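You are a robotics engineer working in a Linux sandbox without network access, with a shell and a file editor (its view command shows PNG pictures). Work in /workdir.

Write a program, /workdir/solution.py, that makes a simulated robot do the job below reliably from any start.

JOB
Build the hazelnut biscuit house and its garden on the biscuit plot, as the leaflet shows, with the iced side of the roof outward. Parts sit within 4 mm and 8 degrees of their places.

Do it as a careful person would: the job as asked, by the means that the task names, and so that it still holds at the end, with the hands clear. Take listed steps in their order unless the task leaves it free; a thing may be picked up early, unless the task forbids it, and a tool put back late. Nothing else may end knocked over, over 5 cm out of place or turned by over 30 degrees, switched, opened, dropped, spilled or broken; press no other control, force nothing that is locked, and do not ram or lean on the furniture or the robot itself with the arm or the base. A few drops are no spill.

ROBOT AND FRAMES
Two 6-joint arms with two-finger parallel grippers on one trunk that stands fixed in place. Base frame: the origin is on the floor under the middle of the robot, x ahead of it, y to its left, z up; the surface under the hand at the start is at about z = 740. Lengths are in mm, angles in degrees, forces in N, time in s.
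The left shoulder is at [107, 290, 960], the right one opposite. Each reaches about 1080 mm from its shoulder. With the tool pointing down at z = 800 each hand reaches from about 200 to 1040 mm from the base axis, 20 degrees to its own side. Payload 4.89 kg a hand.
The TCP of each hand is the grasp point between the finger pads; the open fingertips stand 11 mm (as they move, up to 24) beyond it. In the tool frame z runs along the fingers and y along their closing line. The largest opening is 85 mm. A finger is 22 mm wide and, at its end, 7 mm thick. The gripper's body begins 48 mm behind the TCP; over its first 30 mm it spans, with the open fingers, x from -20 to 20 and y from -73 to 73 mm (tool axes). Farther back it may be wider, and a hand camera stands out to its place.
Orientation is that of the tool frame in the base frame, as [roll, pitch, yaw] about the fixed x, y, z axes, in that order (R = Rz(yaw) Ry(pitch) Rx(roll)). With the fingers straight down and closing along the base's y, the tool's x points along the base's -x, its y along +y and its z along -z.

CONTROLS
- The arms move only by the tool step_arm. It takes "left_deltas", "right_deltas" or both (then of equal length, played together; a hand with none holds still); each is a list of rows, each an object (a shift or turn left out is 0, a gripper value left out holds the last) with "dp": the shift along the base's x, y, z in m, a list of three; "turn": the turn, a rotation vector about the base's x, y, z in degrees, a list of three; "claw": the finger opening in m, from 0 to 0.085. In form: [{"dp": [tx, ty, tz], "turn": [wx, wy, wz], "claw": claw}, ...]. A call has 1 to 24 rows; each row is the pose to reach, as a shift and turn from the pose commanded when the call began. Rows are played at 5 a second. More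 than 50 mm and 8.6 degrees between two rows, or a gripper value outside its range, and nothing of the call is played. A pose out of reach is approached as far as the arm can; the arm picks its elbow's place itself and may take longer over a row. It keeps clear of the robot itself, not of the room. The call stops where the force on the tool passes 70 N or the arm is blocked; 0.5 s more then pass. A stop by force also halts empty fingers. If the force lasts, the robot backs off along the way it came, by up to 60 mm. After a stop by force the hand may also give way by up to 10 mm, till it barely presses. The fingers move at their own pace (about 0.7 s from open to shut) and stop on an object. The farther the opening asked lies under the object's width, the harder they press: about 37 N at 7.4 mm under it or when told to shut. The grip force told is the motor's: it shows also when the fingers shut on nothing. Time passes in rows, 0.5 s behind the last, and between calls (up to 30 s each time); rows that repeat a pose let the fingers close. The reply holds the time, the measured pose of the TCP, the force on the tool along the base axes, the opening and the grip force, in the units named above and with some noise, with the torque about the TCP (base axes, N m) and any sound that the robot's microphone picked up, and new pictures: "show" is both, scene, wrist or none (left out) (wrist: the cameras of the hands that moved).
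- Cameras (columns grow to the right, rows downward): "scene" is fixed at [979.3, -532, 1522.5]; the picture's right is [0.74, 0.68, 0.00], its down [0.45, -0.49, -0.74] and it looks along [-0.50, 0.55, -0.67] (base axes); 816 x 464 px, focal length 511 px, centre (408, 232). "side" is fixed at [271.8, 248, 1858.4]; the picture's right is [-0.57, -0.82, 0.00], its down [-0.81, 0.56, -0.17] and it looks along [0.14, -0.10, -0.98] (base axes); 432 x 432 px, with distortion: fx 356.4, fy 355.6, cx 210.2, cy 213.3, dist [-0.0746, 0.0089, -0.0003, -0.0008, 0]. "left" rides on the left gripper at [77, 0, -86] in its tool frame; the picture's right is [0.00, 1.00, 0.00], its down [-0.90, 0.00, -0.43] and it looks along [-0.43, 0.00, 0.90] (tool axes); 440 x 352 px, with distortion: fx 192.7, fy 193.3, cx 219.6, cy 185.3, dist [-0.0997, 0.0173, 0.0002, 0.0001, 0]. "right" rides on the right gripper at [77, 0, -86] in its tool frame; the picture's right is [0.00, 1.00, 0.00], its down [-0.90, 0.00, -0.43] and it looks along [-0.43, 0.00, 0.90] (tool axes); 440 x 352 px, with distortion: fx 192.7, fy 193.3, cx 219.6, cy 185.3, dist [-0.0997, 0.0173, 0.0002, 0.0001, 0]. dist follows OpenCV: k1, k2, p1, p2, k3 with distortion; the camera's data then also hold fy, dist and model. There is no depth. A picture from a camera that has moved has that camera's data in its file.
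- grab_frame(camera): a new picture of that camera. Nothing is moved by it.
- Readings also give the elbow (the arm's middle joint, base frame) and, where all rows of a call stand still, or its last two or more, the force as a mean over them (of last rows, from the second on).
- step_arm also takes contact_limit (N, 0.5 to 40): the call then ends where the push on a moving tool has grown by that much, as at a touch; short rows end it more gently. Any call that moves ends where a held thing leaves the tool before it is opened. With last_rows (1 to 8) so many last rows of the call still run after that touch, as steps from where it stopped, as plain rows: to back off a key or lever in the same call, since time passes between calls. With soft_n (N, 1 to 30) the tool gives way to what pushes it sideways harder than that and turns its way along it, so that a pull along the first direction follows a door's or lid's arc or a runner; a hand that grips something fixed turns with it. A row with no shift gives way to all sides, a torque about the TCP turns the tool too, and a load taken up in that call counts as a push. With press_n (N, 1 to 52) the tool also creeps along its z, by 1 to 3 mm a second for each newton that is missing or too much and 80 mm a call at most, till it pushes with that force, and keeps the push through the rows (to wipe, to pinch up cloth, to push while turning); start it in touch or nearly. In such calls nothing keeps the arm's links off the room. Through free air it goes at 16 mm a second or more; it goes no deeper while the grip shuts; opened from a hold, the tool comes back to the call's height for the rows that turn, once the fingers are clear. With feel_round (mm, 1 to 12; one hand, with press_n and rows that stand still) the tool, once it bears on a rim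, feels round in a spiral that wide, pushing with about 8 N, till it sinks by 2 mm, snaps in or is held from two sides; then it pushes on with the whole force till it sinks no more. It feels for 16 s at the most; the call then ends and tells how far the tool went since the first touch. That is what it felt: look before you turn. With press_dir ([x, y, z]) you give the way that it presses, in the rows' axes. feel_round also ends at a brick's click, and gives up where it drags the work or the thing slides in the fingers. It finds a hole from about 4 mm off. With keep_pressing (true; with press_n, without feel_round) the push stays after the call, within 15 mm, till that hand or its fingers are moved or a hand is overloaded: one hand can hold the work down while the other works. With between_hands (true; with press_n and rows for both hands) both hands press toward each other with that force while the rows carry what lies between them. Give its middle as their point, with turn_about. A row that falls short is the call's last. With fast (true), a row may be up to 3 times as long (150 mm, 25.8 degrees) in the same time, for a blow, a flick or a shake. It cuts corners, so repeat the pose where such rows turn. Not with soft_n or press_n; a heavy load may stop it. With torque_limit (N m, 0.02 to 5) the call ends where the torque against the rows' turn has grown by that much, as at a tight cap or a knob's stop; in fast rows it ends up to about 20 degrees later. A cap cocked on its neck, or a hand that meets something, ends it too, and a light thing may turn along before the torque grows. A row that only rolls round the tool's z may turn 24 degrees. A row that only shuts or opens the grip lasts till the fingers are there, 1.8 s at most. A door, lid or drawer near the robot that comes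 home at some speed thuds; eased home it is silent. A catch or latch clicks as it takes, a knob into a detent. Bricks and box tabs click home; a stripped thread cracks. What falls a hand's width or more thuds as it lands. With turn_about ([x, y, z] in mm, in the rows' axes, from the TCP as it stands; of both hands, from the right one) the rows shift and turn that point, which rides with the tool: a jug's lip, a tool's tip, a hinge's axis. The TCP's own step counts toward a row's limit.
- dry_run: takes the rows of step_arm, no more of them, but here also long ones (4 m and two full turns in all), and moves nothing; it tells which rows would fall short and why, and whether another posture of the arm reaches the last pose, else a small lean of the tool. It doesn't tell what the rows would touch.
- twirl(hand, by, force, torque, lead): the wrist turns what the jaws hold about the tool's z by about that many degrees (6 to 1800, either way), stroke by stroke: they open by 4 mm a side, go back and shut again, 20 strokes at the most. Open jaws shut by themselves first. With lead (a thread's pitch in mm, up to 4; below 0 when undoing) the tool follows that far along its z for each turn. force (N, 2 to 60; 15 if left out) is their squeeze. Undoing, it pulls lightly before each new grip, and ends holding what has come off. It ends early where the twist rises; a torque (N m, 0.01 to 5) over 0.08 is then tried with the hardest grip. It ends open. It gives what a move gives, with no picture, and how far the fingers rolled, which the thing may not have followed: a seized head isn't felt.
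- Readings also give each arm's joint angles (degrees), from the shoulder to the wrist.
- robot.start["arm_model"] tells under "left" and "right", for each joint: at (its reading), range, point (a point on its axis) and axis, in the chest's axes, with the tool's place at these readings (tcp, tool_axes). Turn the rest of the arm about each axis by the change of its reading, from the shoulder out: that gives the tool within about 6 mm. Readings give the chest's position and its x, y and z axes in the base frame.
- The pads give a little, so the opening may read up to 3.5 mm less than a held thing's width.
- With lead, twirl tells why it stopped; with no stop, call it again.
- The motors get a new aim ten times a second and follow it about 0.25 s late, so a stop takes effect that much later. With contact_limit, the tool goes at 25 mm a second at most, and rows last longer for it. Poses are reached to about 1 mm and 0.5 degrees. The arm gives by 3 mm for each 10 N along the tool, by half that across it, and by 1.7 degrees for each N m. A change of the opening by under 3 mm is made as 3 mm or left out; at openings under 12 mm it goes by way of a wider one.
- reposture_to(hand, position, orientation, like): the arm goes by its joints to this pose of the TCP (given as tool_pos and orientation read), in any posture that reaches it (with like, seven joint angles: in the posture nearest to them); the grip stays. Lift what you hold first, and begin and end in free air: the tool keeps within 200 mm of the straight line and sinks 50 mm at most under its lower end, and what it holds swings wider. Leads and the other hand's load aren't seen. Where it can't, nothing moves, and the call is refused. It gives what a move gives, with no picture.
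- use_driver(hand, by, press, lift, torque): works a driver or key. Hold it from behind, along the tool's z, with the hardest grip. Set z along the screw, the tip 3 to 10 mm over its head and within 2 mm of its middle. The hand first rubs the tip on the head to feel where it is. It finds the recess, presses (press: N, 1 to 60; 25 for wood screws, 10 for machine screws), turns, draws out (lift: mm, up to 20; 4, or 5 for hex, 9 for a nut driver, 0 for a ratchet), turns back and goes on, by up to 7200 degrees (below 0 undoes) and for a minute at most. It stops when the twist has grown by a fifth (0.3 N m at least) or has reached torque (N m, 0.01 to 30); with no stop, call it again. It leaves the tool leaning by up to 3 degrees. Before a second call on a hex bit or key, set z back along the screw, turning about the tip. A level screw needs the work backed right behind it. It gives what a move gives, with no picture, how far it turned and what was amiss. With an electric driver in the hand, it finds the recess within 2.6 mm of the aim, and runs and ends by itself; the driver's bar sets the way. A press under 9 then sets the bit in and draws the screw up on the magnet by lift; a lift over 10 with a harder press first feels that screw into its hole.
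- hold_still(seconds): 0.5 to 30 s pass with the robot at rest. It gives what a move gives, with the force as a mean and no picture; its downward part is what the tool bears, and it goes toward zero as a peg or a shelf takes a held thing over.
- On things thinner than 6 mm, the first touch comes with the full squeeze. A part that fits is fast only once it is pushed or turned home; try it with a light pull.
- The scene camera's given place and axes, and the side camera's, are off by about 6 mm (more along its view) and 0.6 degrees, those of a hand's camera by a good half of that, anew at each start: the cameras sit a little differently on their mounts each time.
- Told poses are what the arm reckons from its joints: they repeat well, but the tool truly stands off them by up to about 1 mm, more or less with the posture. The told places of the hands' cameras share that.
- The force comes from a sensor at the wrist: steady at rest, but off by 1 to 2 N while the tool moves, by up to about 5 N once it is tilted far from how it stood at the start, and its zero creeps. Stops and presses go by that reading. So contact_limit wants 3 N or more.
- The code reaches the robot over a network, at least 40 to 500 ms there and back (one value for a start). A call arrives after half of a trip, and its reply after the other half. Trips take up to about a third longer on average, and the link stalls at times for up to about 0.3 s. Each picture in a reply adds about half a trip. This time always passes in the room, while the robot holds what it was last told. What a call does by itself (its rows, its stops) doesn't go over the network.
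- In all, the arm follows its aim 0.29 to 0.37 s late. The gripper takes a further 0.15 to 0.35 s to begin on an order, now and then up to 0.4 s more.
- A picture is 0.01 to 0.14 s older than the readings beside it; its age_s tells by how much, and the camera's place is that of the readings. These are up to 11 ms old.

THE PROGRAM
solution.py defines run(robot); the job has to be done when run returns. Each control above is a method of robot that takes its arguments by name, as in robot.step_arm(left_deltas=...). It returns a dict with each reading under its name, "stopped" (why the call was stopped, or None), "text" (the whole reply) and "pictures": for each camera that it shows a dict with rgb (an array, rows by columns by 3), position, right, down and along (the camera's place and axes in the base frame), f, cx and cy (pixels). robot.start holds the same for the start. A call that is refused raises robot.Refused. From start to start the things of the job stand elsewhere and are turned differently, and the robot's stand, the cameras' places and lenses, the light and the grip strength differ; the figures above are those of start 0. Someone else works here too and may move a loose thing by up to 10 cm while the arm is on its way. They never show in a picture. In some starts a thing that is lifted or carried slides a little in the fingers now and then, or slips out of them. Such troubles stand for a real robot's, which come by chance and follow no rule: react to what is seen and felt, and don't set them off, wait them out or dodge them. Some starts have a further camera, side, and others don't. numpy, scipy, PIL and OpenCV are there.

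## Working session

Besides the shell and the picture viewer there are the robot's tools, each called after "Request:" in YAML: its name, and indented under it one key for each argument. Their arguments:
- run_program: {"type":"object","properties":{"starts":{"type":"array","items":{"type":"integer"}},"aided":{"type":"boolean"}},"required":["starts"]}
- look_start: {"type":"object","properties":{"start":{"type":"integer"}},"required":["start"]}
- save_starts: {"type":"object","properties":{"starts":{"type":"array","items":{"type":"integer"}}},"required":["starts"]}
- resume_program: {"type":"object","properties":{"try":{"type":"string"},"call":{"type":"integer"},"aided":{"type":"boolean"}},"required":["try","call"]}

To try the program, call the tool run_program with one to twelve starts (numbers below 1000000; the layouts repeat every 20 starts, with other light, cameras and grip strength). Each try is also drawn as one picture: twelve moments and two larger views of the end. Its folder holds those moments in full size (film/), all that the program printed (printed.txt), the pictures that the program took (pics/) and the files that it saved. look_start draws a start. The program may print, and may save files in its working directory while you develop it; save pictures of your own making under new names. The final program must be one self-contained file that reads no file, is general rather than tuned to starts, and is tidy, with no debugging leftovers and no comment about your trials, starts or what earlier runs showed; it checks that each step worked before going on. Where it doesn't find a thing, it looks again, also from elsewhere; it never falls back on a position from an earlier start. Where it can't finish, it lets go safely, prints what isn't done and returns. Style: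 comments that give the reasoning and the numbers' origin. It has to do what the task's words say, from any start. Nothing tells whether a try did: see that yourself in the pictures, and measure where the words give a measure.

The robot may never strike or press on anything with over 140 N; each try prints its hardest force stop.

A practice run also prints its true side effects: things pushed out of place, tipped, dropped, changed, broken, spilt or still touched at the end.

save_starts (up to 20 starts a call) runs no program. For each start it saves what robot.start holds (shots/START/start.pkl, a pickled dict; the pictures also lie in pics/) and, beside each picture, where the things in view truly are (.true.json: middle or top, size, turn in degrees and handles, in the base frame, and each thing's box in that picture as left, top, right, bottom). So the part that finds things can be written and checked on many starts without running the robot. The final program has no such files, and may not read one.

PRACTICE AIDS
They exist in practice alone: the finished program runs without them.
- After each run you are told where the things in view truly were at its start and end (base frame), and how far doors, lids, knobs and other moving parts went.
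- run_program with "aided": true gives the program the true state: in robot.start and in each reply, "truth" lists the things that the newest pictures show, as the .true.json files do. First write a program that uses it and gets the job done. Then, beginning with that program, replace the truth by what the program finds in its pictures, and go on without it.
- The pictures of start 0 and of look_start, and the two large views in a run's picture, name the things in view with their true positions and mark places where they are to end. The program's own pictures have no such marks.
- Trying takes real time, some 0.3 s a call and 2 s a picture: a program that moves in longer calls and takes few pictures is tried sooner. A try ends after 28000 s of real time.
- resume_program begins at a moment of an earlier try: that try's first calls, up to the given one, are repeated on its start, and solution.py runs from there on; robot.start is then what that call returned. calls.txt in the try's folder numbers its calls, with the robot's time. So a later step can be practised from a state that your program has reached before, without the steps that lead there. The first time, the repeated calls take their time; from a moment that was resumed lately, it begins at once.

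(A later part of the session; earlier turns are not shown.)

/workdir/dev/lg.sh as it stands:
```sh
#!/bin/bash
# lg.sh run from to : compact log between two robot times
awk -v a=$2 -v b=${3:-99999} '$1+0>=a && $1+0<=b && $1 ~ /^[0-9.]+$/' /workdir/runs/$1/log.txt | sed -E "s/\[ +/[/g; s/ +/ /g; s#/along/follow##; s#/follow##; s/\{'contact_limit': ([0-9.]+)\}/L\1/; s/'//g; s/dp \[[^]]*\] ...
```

View /workdir/v/a.png

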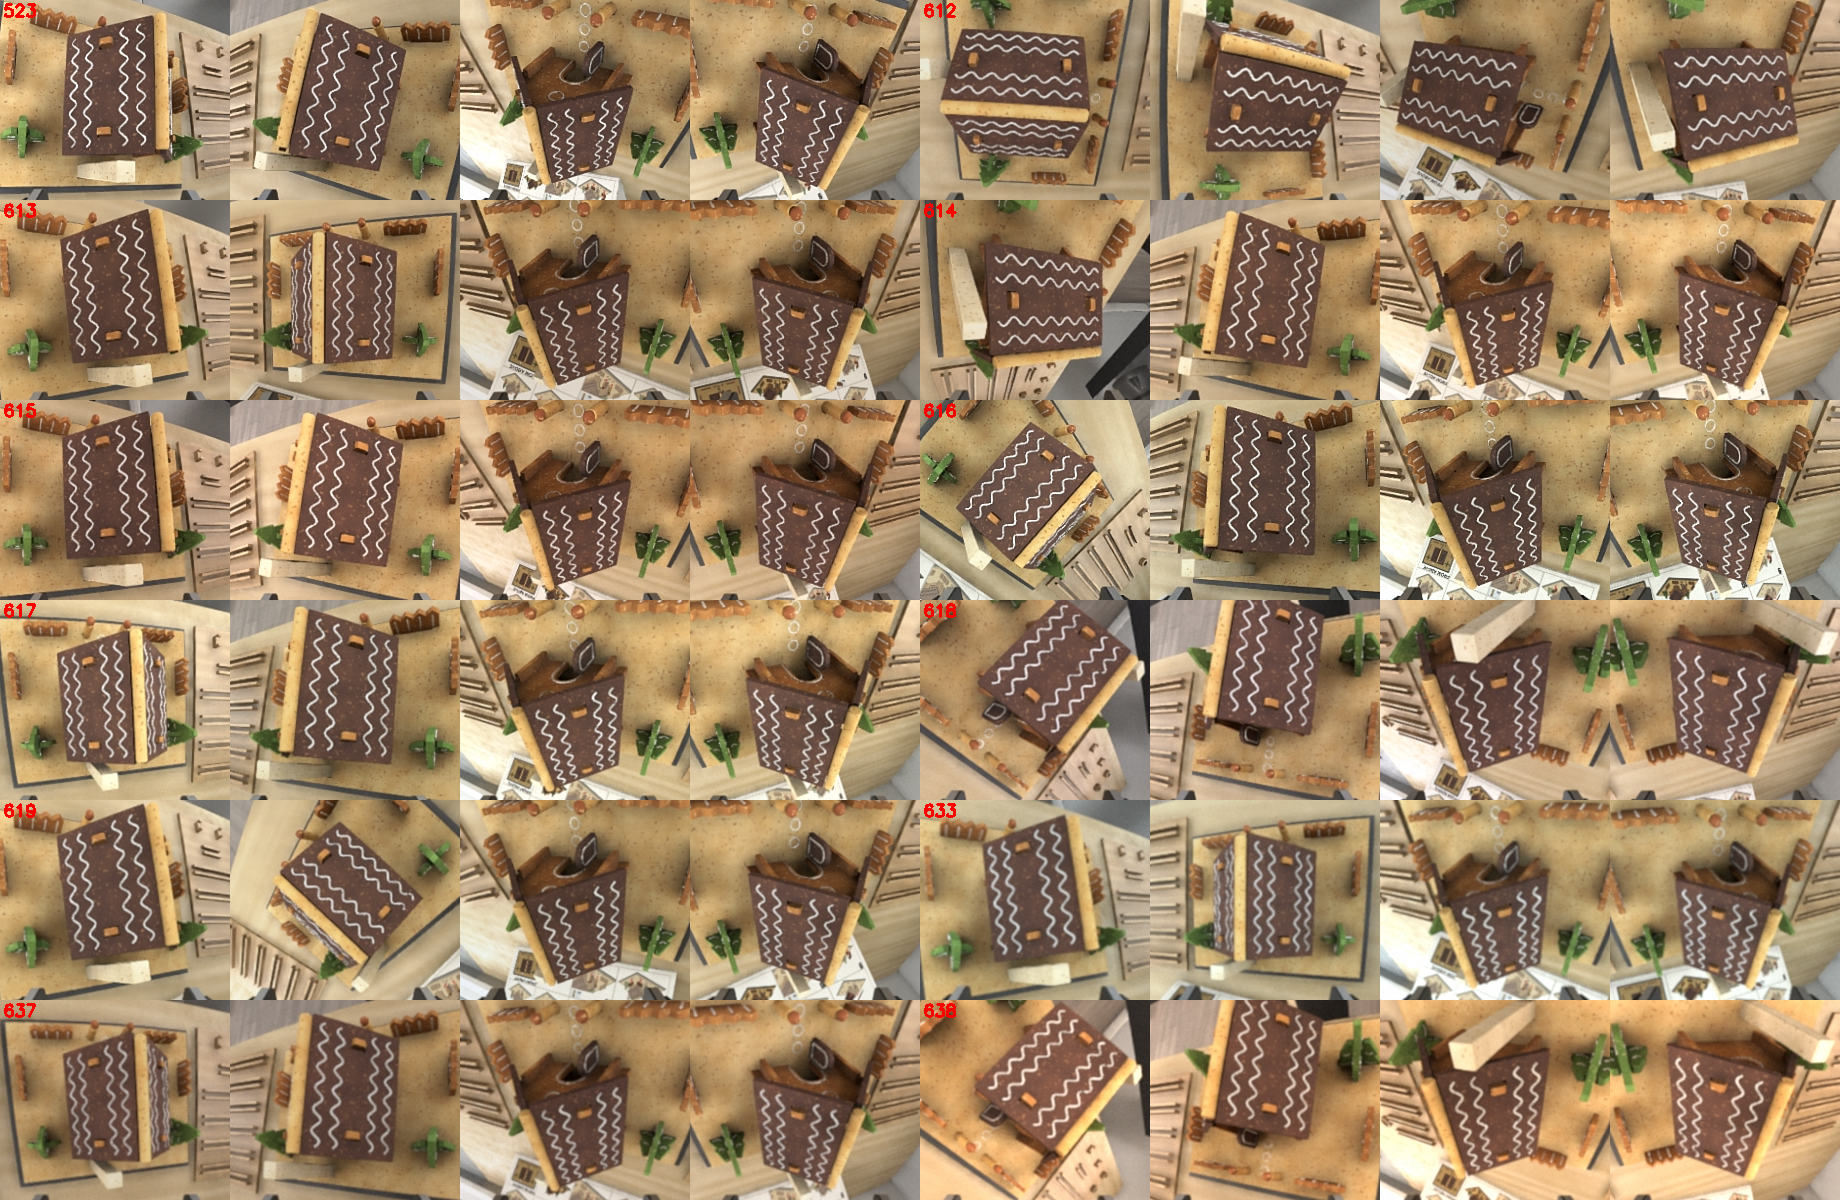

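```bash
cd /workdir/dev && cat mk.sh && ls parts && F=1 W=190 ./lg.sh 055_start618 280 420 | head -150
```

```text
#!/bin/bash
# mk.sh dev [extra file]: program + logging wrapper ; mk.sh : the program alone
cd /workdir/dev
if [ "$1" = dev ]; then (cat parts/*.py; sed "/^#EXTRA/r ${2:-/dev/null}" wrap.py) > ../solution.py; else cat parts/*.py > ../solution.py; fi
python3 -m py_compile ../solution.py && wc -l ../solution.py
10_geo.py
20_see.py
25_fit.py
30_world.py
40_arm.py
50_plan.py
60_scene.py
65_search.py
70_move.py
75_look.py
78_choose.py
80_build.py
 281.5 #169 l grip/fingers 2 -> [473.2 296.5 791.7] [-179.7 -22.2 90.2] F [-0.6 -0.3 1. ] w 14.3 0.1 
 283.0 #170 l grip/fingers 2 -> [473.1 296.5 791.7] [-179.6 -22.2 90.2] F [-1.5 0.1 0.7] w 6.8 1.4 
 284.4 #171 l grip/fingers 2 -> [473. 296.5 791.7] [180. -21.8 90.3] F [-0.6 -0.1 0.8] w 14.0 0.1 
 286.1 #172 l grip/fingers 2 -> [472.9 296.6 791.7] [-179.9 -21.8 90.3] F [-0.9 -0.4 1.1] w 6.8 2.6 
 287.5 #173 l grip/fingers 2 -> [472.9 296.5 791.6] [179.6 -22.1 90.4] F [-0.8 0. 1. ] w 14.0 0.0 
 289.1 #174 l grip/fingers 2 -> [472.8 296.5 791.6] [179.7 -22.1 90.4] F [-1.6 -0.1 0.8] w 6.8 3.4 
 290.6 #175 l straight 5 -> [472.8 296.6 836.4] [179.6 -22.1 90.4] F [-1.2 0.2 0.5] w 6.8 3.1 
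 292.5 #177 l bring 24 -> [547.7 0.7 855.3] [-179.6 -22.2 178.4] F [-0.2 -0.5 0.1] w 6.8 3.3 
 298.8 #178 l bring 2 -> [546.9 1.3 840.6] [179.7 -22. 178.6] F [-0.7 0.5 -0.2] w 6.8 3.6 
 300.0 #179 picture 38 left run/work/build/view
 300.0 fit [work, build, sight_plot] plot 1 step [0.96 -1.5 0.04 -0.12 -0.12 0.34] sup 0.99 seen 169
 300.0 #180 l insert/feel 19 L3 -> [549.6 2.6 801.5] [-179.5 -22.1 178.4] F [-0.2 0. 0. ] w 6.8 3.5 TOUCH 17
 304.6 #181 l straight 3 -> [549.8 2.5 813.9] [-179.5 -22.1 178.3] F [-0.2 0.1 -1. ] w 6.8 3.1 
 306.1 #182 l insert/feel 14 L3 -> [548.9 2.5 800.6] [179.7 -22.1 179.1] F [-0.1 -0.3 0. ] w 6.8 3.0 TOUCH 9
 308.6 #183 l straight 3 -> [548.9 2.5 813.1] [179.7 -22.1 179.1] F [-0.5 -0.2 -0.6] w 6.8 2.9 
 310.1 #184 l insert/feel 14 L3 -> [549.5 2.9 800.8] [179.7 -22.1 179.1] F [-0.6 -0.2 0. ] w 6.8 2.9 TOUCH 9
 312.6 #185 l straight 3 -> [549.1 3.5 813.2] [-179.9 -22.4 179. ] F [-0.5 -0.3 -0.6] w 6.8 3.0 
 314.1 #186 l insert/feel 14 L3 -> [549.2 1.6 798.9] [-179.9 -21.7 179. ] F [-0.6 -0.2 -0.2] w 6.8 2.9 TOUCH 11
 316.9 #187 l straight 3 -> [549.2 1.5 811.2] [-179.9 -21.7 179. ] F [-0.1 -0.5 -0.8] w 6.8 2.9 
 318.4 #188 l insert/feel 14 L3 -> [550.2 2.2 799. ] [179.7 -22. 178.6] F [-0.4 -0.1 -0.4] w 6.8 3.4 TOUCH 9
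 320.9 #189 l straight 3 -> [550.1 2.1 811.1] [179.7 -22. 178.6] F [-0.2 -0.5 -1.3] w 6.8 3.1 
 322.4 #190 l insert/feel 14 L3 -> [548.3 2.6 798.6] [-179.9 -22.4 179. ] F [-0.2 0.1 -0.1] w 6.8 3.8 TOUCH 9
 325.0 #191 l straight 3 -> [548.3 2.4 810.8] [-179.9 -22.4 179. ] F [-0.5 -0.6 -1.1] w 6.8 2.7 
 326.5 #192 l insert/feel 14 L3 -> [548.9 4. 799.7] [-179.9 -22. 178.6] F [-0.1 -0.2 -0.4] w 6.8 3.1 TOUCH 8
 328.8 #193 l straight 3 -> [549. 4.1 812.4] [-179.9 -21.9 178.6] F [-0.3 -0.1 -0.6] w 6.8 3.0 
 330.2 #194 l insert/feel 14 L3 -> [548.9 0.5 790.2] [-179.9 -22. 178.6] F [-0.1 -0.2 -0.1] w 6.8 2.8 TOUCH 14
 333.8 #195 l let_go/fingers 2 -> [548.9 0.5 790.4] [-179.9 -22. 178.6] F [-0.5 0. -0.2] w 13.5 0.1 
 335.3 #196 l straight 7 -> [566.3 0.3 834.7] [-179.9 -22. 178.6] F [-0.7 -0.6 -0.9] w 14.0 0.2 
 337.5 #198 l views 6 -> [605.7 44.4 832.3] [-179.8 -22.2 178.6] F [-1. 0.2 0. ] w 20.8 0.1 
 339.9 #199 picture 39 left build/close_views/views/view
 339.9 #201 l views 5 -> [602. -45.8 832.7] [-179.9 -22.1 178.6] F [-0.6 0.4 -0.4] w 20.8 0.2 
 342.3 #202 picture 40 left build/close_views/views/view
 342.3 fit [work, build, review] wall 1 step [1.28 0.8 -0.6 0.29 -0.41 -0.69] sup 0.76 seen 63
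 342.3 fit [work, build, review] wall 1 step [1.75 0.78 0.09 -0.65 -0.08 0.16] sup 0.79 seen 61
 342.3 fit [work, build, review] doorway gable 1 step [-1.57 1.26 -0.04 0.11 -0.09 0.16] sup 0.63 seen 161
 342.3 fit [work, build, review] window gable 1 step [-0.67 0.61 0.44 0.6 0.44 -0.17] sup 0.40 seen 63
 342.3 fit [work, build, review] door 1 step [-0.45 0.09 4.34 0.46 0.02 0. ] sup 0.46 seen 49
 342.3 NOTE The door is not seen at its place.
 342.3 #204 l views 7 -> [581.2 2.7 941.6] [179.9 0. -179.7] F [0.4 -0.2 0.6] w 84.8 0.2 
 345.5 #205 picture 41 left find/look_about/views/view
 345.5 #207 l views 7 -> [581.4 -87.9 917.8] [150.1 -0.1 179.9] F [-1.3 0.5 1.4] w 84.8 0.0 
 348.4 #208 picture 42 left find/look_about/views/view
 348.4 #210 l views 8 -> [667.3 2.5 896.3] [179.9 -29.9 -179.9] F [-0.8 -0.6 0. ] w 84.8 0.1 
 351.5 #211 picture 43 left find/look_about/views/view
 351.5 #213 l views 8 -> [581.4 92.9 917.4] [-150.2 0.2 -179.8] F [1.6 -0.7 -0.2] w 84.8 0.0 
 354.5 #214 picture 44 left find/look_about/views/view
 354.5 #216 l views 8 -> [485.6 2.6 937.9] [-179.8 29.7 179.9] F [0.6 0.4 1. ] w 84.8 0.0 
 357.6 #217 picture 45 left find/look_about/views/view
 357.6 fit [work, find, sight_plot] plot 1 step [-0.56 -0.15 0.17 -0.02 0.03 -0.03] sup 0.98 seen 826
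 357.6 fit [find, search, match] door 1 step [0.06 -1.42 -1.17 -1.65 0.84 7.81] sup 0.94 seen 56
 357.6 fit [find, search, match] door 1 step [-0.41 1.28 -1.92 1.76 -0.23 -4.07] sup 0.85 seen 61
 357.6 fit [find, search, match] door 1 step [-1.07 -1.13 -7.3 -6.47 2.69 0.76] sup 0.83 seen 61
 357.6 fit [find, search, match] door 1 step [0.08 0.7 1.34 3.57 6.88 -7.56] sup 0.63 seen 67
 357.6 fit [find, search, match] door 1 step [1.97 -1.73 -0.94 -3.27 -0.82 2.38] sup 0.61 seen 63
 357.6 fit [find, search, match] door 1 step [-0.63 -2.39 -1.52 -0.98 -3.2 -0.24] sup 0.33 seen 43
 357.6 fit [find, search, match] door 1 step [0.27 0.91 0.04 -0.2 -0.87 0.45] sup 0.89 seen 54
 357.6 fit [find, search, match] door 1 step [0.42 0.35 0.12 -0.51 -0.84 1.05] sup 0.84 seen 61
 357.6 fit [find, search, match] door 1 step [0.46 0.41 -7.96 0.27 -0.16 0.49] sup 0.85 seen 58
 357.6 fit [find, search, match] door 1 step [-0.01 -0.16 -0.04 -0.56 0.22 1.87] sup 0.90 seen 55
 357.6 fit [find, search, match] door 1 step [0.04 0.21 1.02 -0.61 -1.68 -2. ] sup 0.85 seen 65
 357.6 fit [find, search, match] door 1 step [-0.04 -0.21 1.02 0.61 1.68 -1.99] sup 0.84 seen 65
 357.6 fit [work, find, search] door 1 step [-9. -9. 0. 0. 0. -4.] sup 0.00 seen 0
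 357.6 fit [work, find, search] door 1 step [-9.55 -8.95 -0.01 0. 0. -3.88] sup 0.18 seen 3
 357.6 fit [work, find, search] door 1 step [4.01 5.46 0.02 0. 0. -4.84] sup 0.16 seen 73
 357.6 fit [work, find, search] door 1 step [3.08 2.32 0.05 0. 0. -2.58] sup 0.09 seen 104
 357.6 #219 l views 7 -> [592.7 2.1 871.1] [179.8 0.1 -180. ] F [-0.1 0.9 0.1] w 84.8 0.0 
 366.1 #220 picture 46 left find/look_about/views/view
 366.1 #222 l views 7 -> [625.5 -29.8 831.5] [153.7 -24. -174.3] F [-1.5 0.7 0.6] w 84.8 0.0 
 369.0 #223 picture 47 left find/look_about/views/view
 369.0 #225 l views 9 -> [625.9 34.6 832.9] [-153.4 -23.8 174.2] F [0.6 -0.7 -1.2] w 84.8 0.0 
 372.2 #226 picture 48 left find/look_about/views/view
 372.2 #228 l views 9 -> [550.5 44.4 875.7] [-153.6 23.8 -174.2] F [1.8 0.1 -0.1] w 84.8 0.1 
 375.5 #229 picture 49 left find/look_about/views/view
 375.5 #231 l views 10 -> [551.1 -40.6 875.3] [153.3 23.9 174.4] F [-0.6 0.5 1.8] w 84.8 0.0 
 379.0 #232 picture 50 left find/look_about/views/view
 379.0 fit [find, search, match] door 1 step [0.98 -0.61 -2.56 -0.84 -3.5 0.96] sup 0.80 seen 135
 379.0 fit [find, search, match] door 1 step [0.13 0.38 -0.88 -2.66 -9.08 -1.12] sup 0.80 seen 131
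 379.0 fit [find, search, match] door 1 step [0.16 1.18 0.32 -0.7 -0.46 -0.21] sup 0.83 seen 131
 379.0 fit [find, search, match] door 1 step [0.42 0.43 0.22 -0.96 -0.95 -0.78] sup 0.82 seen 131
 379.0 fit [find, search, match] door 1 step [0.57 0.31 -8.17 -1.01 -0.29 -1.47] sup 0.80 seen 129
 379.0 fit [find, search, match] door 1 step [-0.01 0.46 0.08 0.24 -0.25 -0.2 ] sup 0.83 seen 131
 379.0 fit [find, search, match] door 1 step [-0.03 0.1 0.03 0.23 0.08 0.16] sup 0.82 seen 131
 379.0 fit [find, search, match] door 1 step [-0.14 -0.32 1.17 0.79 -1.57 -1.46] sup 0.75 seen 139
 379.0 fit [find, search, match] door 1 step [0.14 0.33 1.13 -0.77 1.55 -1.52] sup 0.74 seen 139
 379.0 fit [work, find, search] door 1 step [-9. -9. 0. 0. 0. -4.] sup 0.00 seen 0
 379.0 fit [work, find, search] door 1 step [-9.11 -8.99 -0. 0. 0. -3.99] sup 0.15 seen 8
 379.0 fit [work, find, search] door 1 step [4.36 6.33 -0.05 0. 0. -4.91] sup 0.11 seen 153
 379.0 fit [work, find, search] door 1 step [-6.35 0.89 0.04 0. 0. 4.85] sup 0.06 seen 188
 379.0 NOTE found door [540. 2. 778.] up [0.02 -0.02 1. ] err None pictures to 50
 379.0 ===== left roof panel
 379.0 #234 l travel 18 -> [349.8 430.1 1100.1] [-179.8 0. -179.8] F [0. -0.5 -0.6] w 84.8 0.2 
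 393.4 #236 r views 14 -> [487.7 -225.8 899.3] [179.9 0.2 -90.4] F [-0.3 -0.6 -0.6] w 20.3 0.2 
 397.4 #237 picture 51 right seize/close_views/views/view
 397.4 #239 r views 5 -> [577.7 -227.1 899.5] [-179.9 -0.2 -90.5] F [-0.2 -0.3 -0.1] w 20.3 0.1 
 399.9 #240 picture 52 right seize/close_views/views/view
 399.9 fit [pick, seize, fit_spare] roof 1 step [0.34 0.22 -0.75 -0.03 -0.1 0.11] sup 0.97 seen 112
 399.9 icing 0.15
 399.9 #242 r travel 5 -> [531.8 -260.5 877.4] [179.9 0.2 -90.5] F [0. 0. -0.2] w 20.3 0.1 
 402.6 #243 r close_on/feel 11 L4 -> [532.1 -261.1 838. ] [-179.8 -0.1 -90.5] F [0.2 -0.5 0.3] w 20.3 0.0 
 405.6 #244 r grip/fingers 2 -> [532.2 -261.2 838.1] [-179.8 -0.1 -90.5] F [0. -0.5 0.1] w 7.3 0.0 
 407.5 #245 r grip/fingers 2 -> [532.2 -261.2 838.1] [-179.8 -0.1 -90.5] F [0.1 -0.4 0.4] w 14.0 0.1 
 409.1 #246 r grip/fingers 2 -> [532.2 -261.2 838.1] [-179.8 -0.1 -90.5] F [0. -0.4 0.1] w 6.8 1.0 
 410.5 #247 r grip/fingers 2 -> [532.2 -261.2 838.1] [-179.8 -0.1 -90.5] F [0. -0.3 0. ] w 14.0 0.0 
 412.2 #248 r grip/fingers 2 -> [532.2 -261.2 838.1] [-179.8 -0.1 -90.5] F [0.1 -0.4 0.3] w 6.8 3.7 
 413.6 #249 r straight 5 -> [532.4 -261.2 882. ] [-179.8 -0.1 -90.5] F [-0.1 0. -1.4] w 6.8 2.6 
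 415.5 #251 r bring 20 -> [473.3 -18. 910.5] [134.8 -0.1 -1.2] F [-0.5 -1.2 -1.7] w 6.8 3.1 
```

```bash
cd /workdir/dev && cat lg.sh; ls /workdir | head -30; ls /workdir/tries 2>/dev/null | tail -30; cat parts/80_build.py
```

```text
#!/bin/bash
# lg.sh run from to : compact log between two robot times
awk -v a=$2 -v b=${3:-99999} '$1+0>=a && $1+0<=b && $1 ~ /^[0-9.]+$/' /workdir/runs/$1/log.txt | sed -E "s/\[ +/[/g; s/ +/ /g; s#/along/follow##; s#/follow##; s/\{'contact_limit': ([0-9.]+)\}/L\1/; s/'//g; s/dp \[[^]]*\] //; s/stopped in row ([0-9]+) \([a-z ]*\): the force on the tool changed.*/TOUCH \1/" | { [ -n "$F" ] && cat || grep -v " fit "; } | cut -c1-${W:-190}
__pycache__
dev
pics
runs
shots
solution.py
start0
v

# ----------------------------------------------------------------------------- building

# Where to try, across and along the pads, after landing on a rim.  Slots are 1 mm wider than the
# panels and their tabs are chamfered lengthwise; the rods have half a millimetre all round.
PANEL_PROBES = [(0, 0), (0, 0), (0.7, 0), (-0.7, 0), (0, 1.2), (0, -1.2), (1.4, 0), (-1.4, 0), (0.9, 1.5),
                (-0.9, -1.5), (0.9, -1.5), (-0.9, 1.5), (2.1, 0), (-2.1, 0), (0, 3), (0, -3), (0, 0)]
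ROD_PROBES = [(0, 0), (0, 1.1), (0, -1.1), (0.9, 0.55), (-0.9, -0.55), (0.9, -0.55), (-0.9, 0.55), (0, 0),
              *ring(0, 0, 2.0, 10), (0, 0), *ring(0, 0, 3.0, 14)]
# The squeeze that is enough for the hollow wafer rods, and how far under their width the jaws may be asked.
GRIPS = {"roll": (0.75, 1.3), "chimney": (1.9, 1.6)}


class Builder(Planner):
    """Picks and places the parts."""

    def grip(self, hand, kind, grasp):
        """Closes the jaws a little more at each try, till they hold the part lightly.

        Asked a millimetre under a thing's width they give 2 to 5 N.  From about 1.4 mm on they may
        give eight times that, and biscuit dents at 27 N: so only weak jaws are asked for more.
        """
        # The pads end short of the tips, and these are 4 mm farther apart: that tells on a flat part's edges.
        edgewise = grasp.width > RODS.get(kind, 7.0)
        enough, most = GRIPS.get(kind, (3.0, 7.5 if edgewise else 3.5))
        under, last = 1.0, -1.0
        hand.fingers(grasp.width - 0.65)            # this squares the part up; askew it would count as wider
        while True:
            hand.fingers(min(grasp.open, grasp.width + 7))
            hand.fingers(grasp.width - under)
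            if hand.squeeze < last + 0.5:           # the first tries also push the part to the middle
                under += 0.5 if edgewise and hand.squeeze < 0.3 else 0.25
            last = hand.squeeze
            if last > enough or under > most:
                hand.firmness = last
                return last > enough / 2 and hand.opening < grasp.width + 3

    def close_on(self, hand, grasp, body, probes=(0,)):
        """Goes in along a grasp's approach and grips; where a finger lands on something, it tries a little aside."""
        above, tool = hand.pose, body.pose @ grasp.pose
        for aside in probes:
            goal = tool @ shift(y=aside)
            hand.feel((grasp.backed(goal, 9), 20), (goal, 20 if len(probes) == 1 else 10), limit=4)
            if np.linalg.norm((hand.pose - goal)[:3, 3]) < grasp.leeway:
                break
            hand.straight(above, speed=40)
        else:
            raise Trouble(f"the fingers met something on their way to the {body.kind}")
        if not self.grip(hand, body.kind, grasp):
            hand.fingers(grasp.open)
            hand.straight(above)
            raise Trouble(f"the {body.kind} was not gripped")
        # The pads square the part up; only within their plane does it stay as it stood.
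        meant = inverse(grasp.pose)
        by, spin = between(meant, inverse(hand.pose) @ body.pose)
        hand.load, hand.home = part(body.kind, moved(meant, by * (1, 0, 1), spin * (0, 1, 0))), hand.pose

    def seize(self, hold, body):
        """Looks closely at a part in a rack, or at a loose one, then comes down on it and grips it."""
        scene, (_, hand, grasp, tool) = self.scene, hold
        rack, entry = scene.rack_of(body)
        self.failed.append(tool)
        views = self.close_views(hand, tool, grasp.open)
        if not views:
            raise Trouble(f"there is no view of the {body.kind}")
        fit = self.fit_spare(views, body)
        if fit.support < 0.3:
            if entry is not None and self.rack_has_moved(rack):
                raise Trouble("the rack has been moved")
            raise Astray(f"the {body.kind} is not where it was", body)
        seen, obstacles = body.at(fit.pose), scene.among(scene.bodies([body]))
        if entry is None:
            body.pose = seen.pose = settled(seen, obstacles).pose
        elif body.kind == "roof" and icing(views, seen, obstacles.bodies) < -0.05:
            entry.pose = entry.pose @ turn(z=180)
            raise Trouble("the roof panel faces the other way")
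        tool = seen.pose @ grasp.pose
        if obstacles.clearance(tool, grasp.open) < -1:
            why = f"there is no room for the fingers at the {body.kind}"
            raise Trouble(why) if entry is None else Astray(why, body)
        self.travel(hand, grasp.backed(tool, grasp.stand_off(body.kind)), grasp.open)
        self.close_on(hand, grasp, seen, (0, 1, -1, 2, -2, 3.2, -3.2) if entry is None else (0,))
        self.failed.pop()
        scene.take(body)

    def pick(self, hold, body):
        """Grips a part and lifts it: straight up, unless it lies under something."""
        hand, loose = hold.hand, body in self.scene.loose
        self.seize(hold, body)
        rise = max(hand.depth + 13, 30)
        way = self.lifting(hand, rise) if loose else UP * rise
        hand.straight(moved(hand.pose, way), speed=60)
        hand.home = moved(hand.home, way * (1, 1, 0))       # a spot that it can come down on from above

    def hand_over(self, choice, placings):
        """Passes a held part to the other hand, planning anew if it has swung in the fingers; gives the placing."""
        for _ in range(3):
            _, give, take, placing = choice
            giver, taker, kind = give.hand, take.hand, give.hand.load.kind
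            self.bring(giver, give.tool)
            views = self.close_views(taker, take.tool, take.grasp.open)
            fit = self.fit_held(views, giver) if views else None
            if fit is None or credence(fit) < 0.55:
                raise Trouble(f"the {kind} is not clearly seen in the hand")
            giver.load.pose, tool = inverse(giver.pose) @ fit.pose, fit.pose @ take.grasp.pose
            grasp = give.grasp.turned(inverse(give.grasp.pose @ giver.load.pose))
            if np.linalg.norm(between(take.tool, tool)[1]) < 12 and room_beside(grasp, take.grasp) > 1:
                above = take.grasp.backed(tool, take.grasp.stand_off(kind))
                taker.straight(above @ shift(z=-15), above, claw=take.grasp.open)
                self.close_on(taker, take.grasp, giver.held)
                giver.fingers(grasp.open)
                clear = grasp.backed(giver.pose, grasp.stand_off(kind) + 10)
                giver.straight(clear, clear @ shift(z=-70), speed=80)
                return placing
            self.park(taker)
            choice = self.relay(giver.held, [give._replace(grasp=grasp)], placings)
            if choice is None:
                break
        raise Trouble(f"the {kind} cannot be handed over as it hangs")

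    def fetch(self, step):
        """Gets a spare part into a hand so that it can be placed; fallen ones first, as they lie in the way."""
        scene = self.scene
        spares = [body for body in scene.spares() if body.kind == step.kind]
        fallen = sorted((body for body in spares if body in scene.loose), key=lambda body: -body.centre[2])[:1]
        if fallen and step.kind == "roof":
            self.pat(fallen[0], step)
        placings = self.placings(step, fallen)
        self.make_room(part(step.kind, scene.plot @ step.release), 4 if placings else 35, fallen)
        choice = self.direct(fallen or spares, placings)
        if choice is None and fallen:
            body = fallen[0]
            for hand in self.hands:
                self.park(hand)
            passing = self.relay(body, self.rescues(body), placings)
            if passing is not None:
                self.pick(passing[0], body)
                return self.hand_over(passing, placings)
            self.make_room(body, 30, fallen)
            if scene.ground()[1].distance(body.centre) > 35:        # off the plot it can wait till its like are used
                choice = self.direct([spare for spare in spares if spare is not body], self.placings(step))
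            if choice is None:
                self.move_aside(body, placings)
                raise Astray(f"no hold fits on the {body.kind} as it lies", body)
        if choice is None:
            raise Trouble(f"no hold fits on the {step.kind}")
        body, pick, placing = choice
        self.pick(pick, body)
        return placing

    def make_room(self, body, margin, spared):
        """Moves other fallen parts away from a part or a place."""
        scene = self.scene
        for other in scene.loose:
            own = [step for step in STEPS if step.kind == other.kind and step not in scene.built]
            if own and other not in spared and other.distance(carry(body.pose, body.shape.points)).min() < margin:
                self.move_aside(other, self.placings(own[0], [other]))

    def move_aside(self, body, placings):
        """Lays a loose part down at a better spot, or slides it there; that ends the try, as it has to be seen anew."""
        for hand in self.hands:
            self.park(hand)
        choice = self.clearing(body, self.rescues(body), placings)
        if choice is not None:
            pick, spot = choice
            self.pick(pick, body)
            pick.hand.home = spot
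            raise Trouble(f"the {body.kind} has to be laid down at a better spot")
        choice = self.sliding(body, placings)
        if choice is not None:
            self.slide(body, *choice)
            raise Astray(f"the {body.kind} had to be slid to a better spot", body)

    def slide(self, body, hand, tool, by):
        """Presses lightly on a part with the fingertips and draws it along; rubber grips it better than the table."""
        self.travel(hand, tool @ shift(z=-25), TIP_GAP)
        hand.feel((tool @ shift(z=-5), 20), (tool @ shift(z=10), 8), limit=3)
        start, rows = hand.pose, int(np.linalg.norm(by) / 6) + 1
        hand.follow([moved(start, by * k / rows) for k in range(rows + 1)], press_n=4, press_dir=[0, 0, -1])
        body.pose = moved(body.pose, (hand.pose - start)[:3, 3] * (1, 1, 0))
        hand.straight(moved(hand.pose, UP * 30), speed=60)

    def pat(self, roof, step):
        """Presses a roof panel home if it only sits too high, twice at the most; then it has to be seen anew."""
        choice = self.patting(roof, step)
        if choice is not None and self.failures(choice[1]) < 2:
            hand, tool = choice
            self.failed.append(tool)
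            self.park(self.other(hand))
            self.travel(hand, tool @ shift(z=-45), TIP_GAP)
            hand.feel((tool @ shift(z=-25), 20), (tool @ shift(z=3), 5), limit=6)
            hand.straight(tool @ shift(z=-45), speed=60)
            raise Astray("the roof panel had to be pressed home", roof)

    def insert(self, hand, step, target):
        """Lowers the held part into its place; where it lands on a rim, it tries a little to the side."""
        out, shut, guessed, nearly = self.scene.plot[:3, :3] @ step.way_out, hand.opening, 0.0, 0
        # The camera of the other hand can tell how a panel sits in the fingers, but the dark door
        # hardly shows against them.
        watched = step.kind not in RODS and step.kind != "door"

        def left():
            # A roof panel that lands on its pegs gives way by prying the jaws apart, 2.4 mm for each one.
            pried = 2.4 * max(hand.opening - shut, 0) if step.kind == "roof" else 0
            return (hand.held.pose - target)[:3, 3] @ out + pried

        for a, b in ROD_PROBES if step.kind in RODS else PANEL_PROBES:
            goal = target @ inverse(hand.load.pose)
            if self.scene.obstacles().clearance(goal, shut) < -4:
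                raise Trouble(f"the {step.kind} has slid too far in the fingers")
            goal = moved(goal, a * goal[:3, 1] + b * unit(np.cross(goal[:3, 1], out)))
            # Slowly where the rim would be met, since a hard touch pushes the part up between the pads.
            hand.feel((moved(goal, out * (step.entry + 3)), 20), (moved(goal, out * (step.entry - 2.5)), 5),
                      (moved(goal, -out * (1.5 + min(abs(guessed), 3))), 12), limit=3)
            if left() < min(2.0, step.entry / 4) or step.entry == 0:
                return
            if step.kind == "roof":
                hand.straight(moved(hand.pose, out * (step.entry + 4)), speed=40)
                self.watch(hand)
                continue
            measured = watched and self.watch(hand)
            if not measured and left() > step.entry - 2.5:
                # Taken for the rim, the touch tells how far the part has slid.
                guessed += left() - step.entry
                hand.load.pose = inverse(hand.pose) @ moved(hand.held.pose, out * (step.entry - left()))
            elif 2 < left() < step.entry - 2.5:
                hand.feel((moved(hand.pose, -out * (left() + 1)), 10), limit=8)
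                if measured:
                    self.watch(hand)
            # If it stops twice in its slot, just short of home, the look after letting go decides.
            nearly += left() < min(6.5, step.entry - 2.5)
            if left() < 2.5 or nearly > 1:
                return
            hand.straight(moved(hand.pose, out * max(step.entry + 3 - left(), 12)), speed=40)
        raise Trouble(f"the {step.name} does not go in")

    def let_go(self, hand, slack):
        """Opens just a little, lest the fingers push a neighbour, and draws back along them."""
        depth, other = hand.depth, self.other(hand)
        hand.fingers(hand.opening + slack)
        if not other.parked and self.way(other, other.rest, 85) is not None:
            self.park(other)                        # it has been watching from close by
        hand.straight(hand.pose @ shift(z=-depth - 12), speed=40)

    def put_down(self, hand):
        """Sets a held part down where it was gripped, or under that spot, and counts it as lost."""
        try:
            hand.straight(moved(hand.pose, UP * (hand.depth + 20)), speed=60)
            self.bring(hand, moved(hand.home, UP * 30))
        except Astray:
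            raise
        except Trouble as trouble:
            print(f"Setting the {hand.load.kind} down where the hand is: {trouble}.")
        lowest = carry(hand.held.pose, hand.load.shape.points)[:, 2].min()
        hand.feel((moved(hand.pose, UP * (TABLE - lowest)), 15), limit=3)
        self.scene.lost.append(hand.held)
        self.let_go(hand, 7)

    def free_hands(self):
        """After a trouble: takes the empty hands out of the way, the higher one first, and sets down what is held."""
        for hand in sorted(self.hands, key=lambda hand: (hand.load is not None, -hand.pose[2, 3])):
            if hand.load is not None:
                self.put_down(hand)
            if hand.opening < 78:
                hand.fingers(hand.opening + 5)
            self.back_off(hand)
            if not self.other(hand).parked:
                self.park(hand)

    def build(self, step):
        """One step of the leaflet; it counts as done only if the part is then seen at its place."""
        scene, plan = self.scene, step.after(self.scene.built)
        _, hand, grasp, tool = self.fetch(plan)
        # The symmetric twin of the place that suits this hold, and the part as that twin sees it.
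        target = inverse(scene.plot) @ tool @ inverse(grasp.pose)
        hand.load.pose = min((hand.load.pose @ flip for flip in symmetries(hand.load)),
                             key=lambda pose: abs((pose @ grasp.pose)[:3, :3] - np.eye(3)).sum())
        above = scene.plot[:3, :3] @ step.way_out * (plan.entry + max(hand.depth + 5, 16))
        try:
            self.bring(hand, moved(scene.plot @ target @ inverse(hand.load.pose), above))
            in_sight = self.sight_plot([hand.view()], [hand.held])
            if in_sight:
                self.insert(hand, plan, scene.plot @ target)
        except Trouble as trouble:
            self.failed += [tool] * (not isinstance(trouble, Astray))      # a slip is no fault of the hold
            raise
        if not in_sight:
            self.put_down(hand)
            self.seek_plot()
            raise Trouble("the plot was not where it should be")
        tool = hand.pose
        scene.built[step] = step.place
        self.let_go(hand, plan.slack)
        self.review(self.close_views(hand, tool, grasp.open), step)

    def check(self, bearing):
        """Looks at all that is built from four sides."""
        views = self.look_about(carry(self.scene.plot, (0, 0, 30)), 270, 38, bearing)
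        self.sight_plot(views)
        self.review(views)

    def work(self):
        """Does the leaflet's steps in their order; a part that falls is found and picked up again."""
        scene, tries, upset, checked = self.scene, collections.Counter(), False, False

        def attempt(task, most):
            tries[task] += 1
            if tries[task] > most:
                raise Stuck
            return tries[task] - 1

        while True:
            step = scene.step
            try:
                if upset:
                    attempt(("free", step), 60)
                    self.free_hands()
                    upset = False
                if scene.lost:
                    self.find(scene.lost[-1], attempt((scene.lost[-1], tries[step]), 3))
                elif step is not None:
                    fallen = [body for body in scene.loose if body.kind == step.kind]
                    if attempt(step, 24) % 4 == 3 and fallen:
                        raise Astray(f"the {step.kind} may not lie as it was seen", fallen[0])
                    self.build(step)
                    checked = False
                elif not checked:
                    self.check(45 + 45 * attempt("check", 6))
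                    checked = True
                else:
                    return
            except Trouble as trouble:
                print(f"{'Last check' if step is None else step.name.capitalize()}: {trouble}.")
                if isinstance(trouble, Astray):
                    scene.mislay(trouble.body)
                upset = True

    def withdraw(self):
        """Sets down what is still held and takes both hands away."""
        for _ in range(3):
            try:
                if any(hand.load is not None for hand in self.hands):
                    self.free_hands()
                for hand in self.hands:
                    self.park(hand)
                return
            except Trouble as trouble:
                print(f"Withdrawing: {trouble}.")


def run(robot):
    builder = Builder(robot)
    try:
        builder.survey()
        builder.work()
    except Stuck:
        print("Giving up after repeated tries.")
    except Trouble as trouble:
        print(f"Giving up: {trouble}.")
    builder.withdraw()
    missing = [step.name for step in STEPS if step not in builder.scene.built]
    print("Not done: " + ", ".join(missing) + "." if missing else "The house and its garden are built.")
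```

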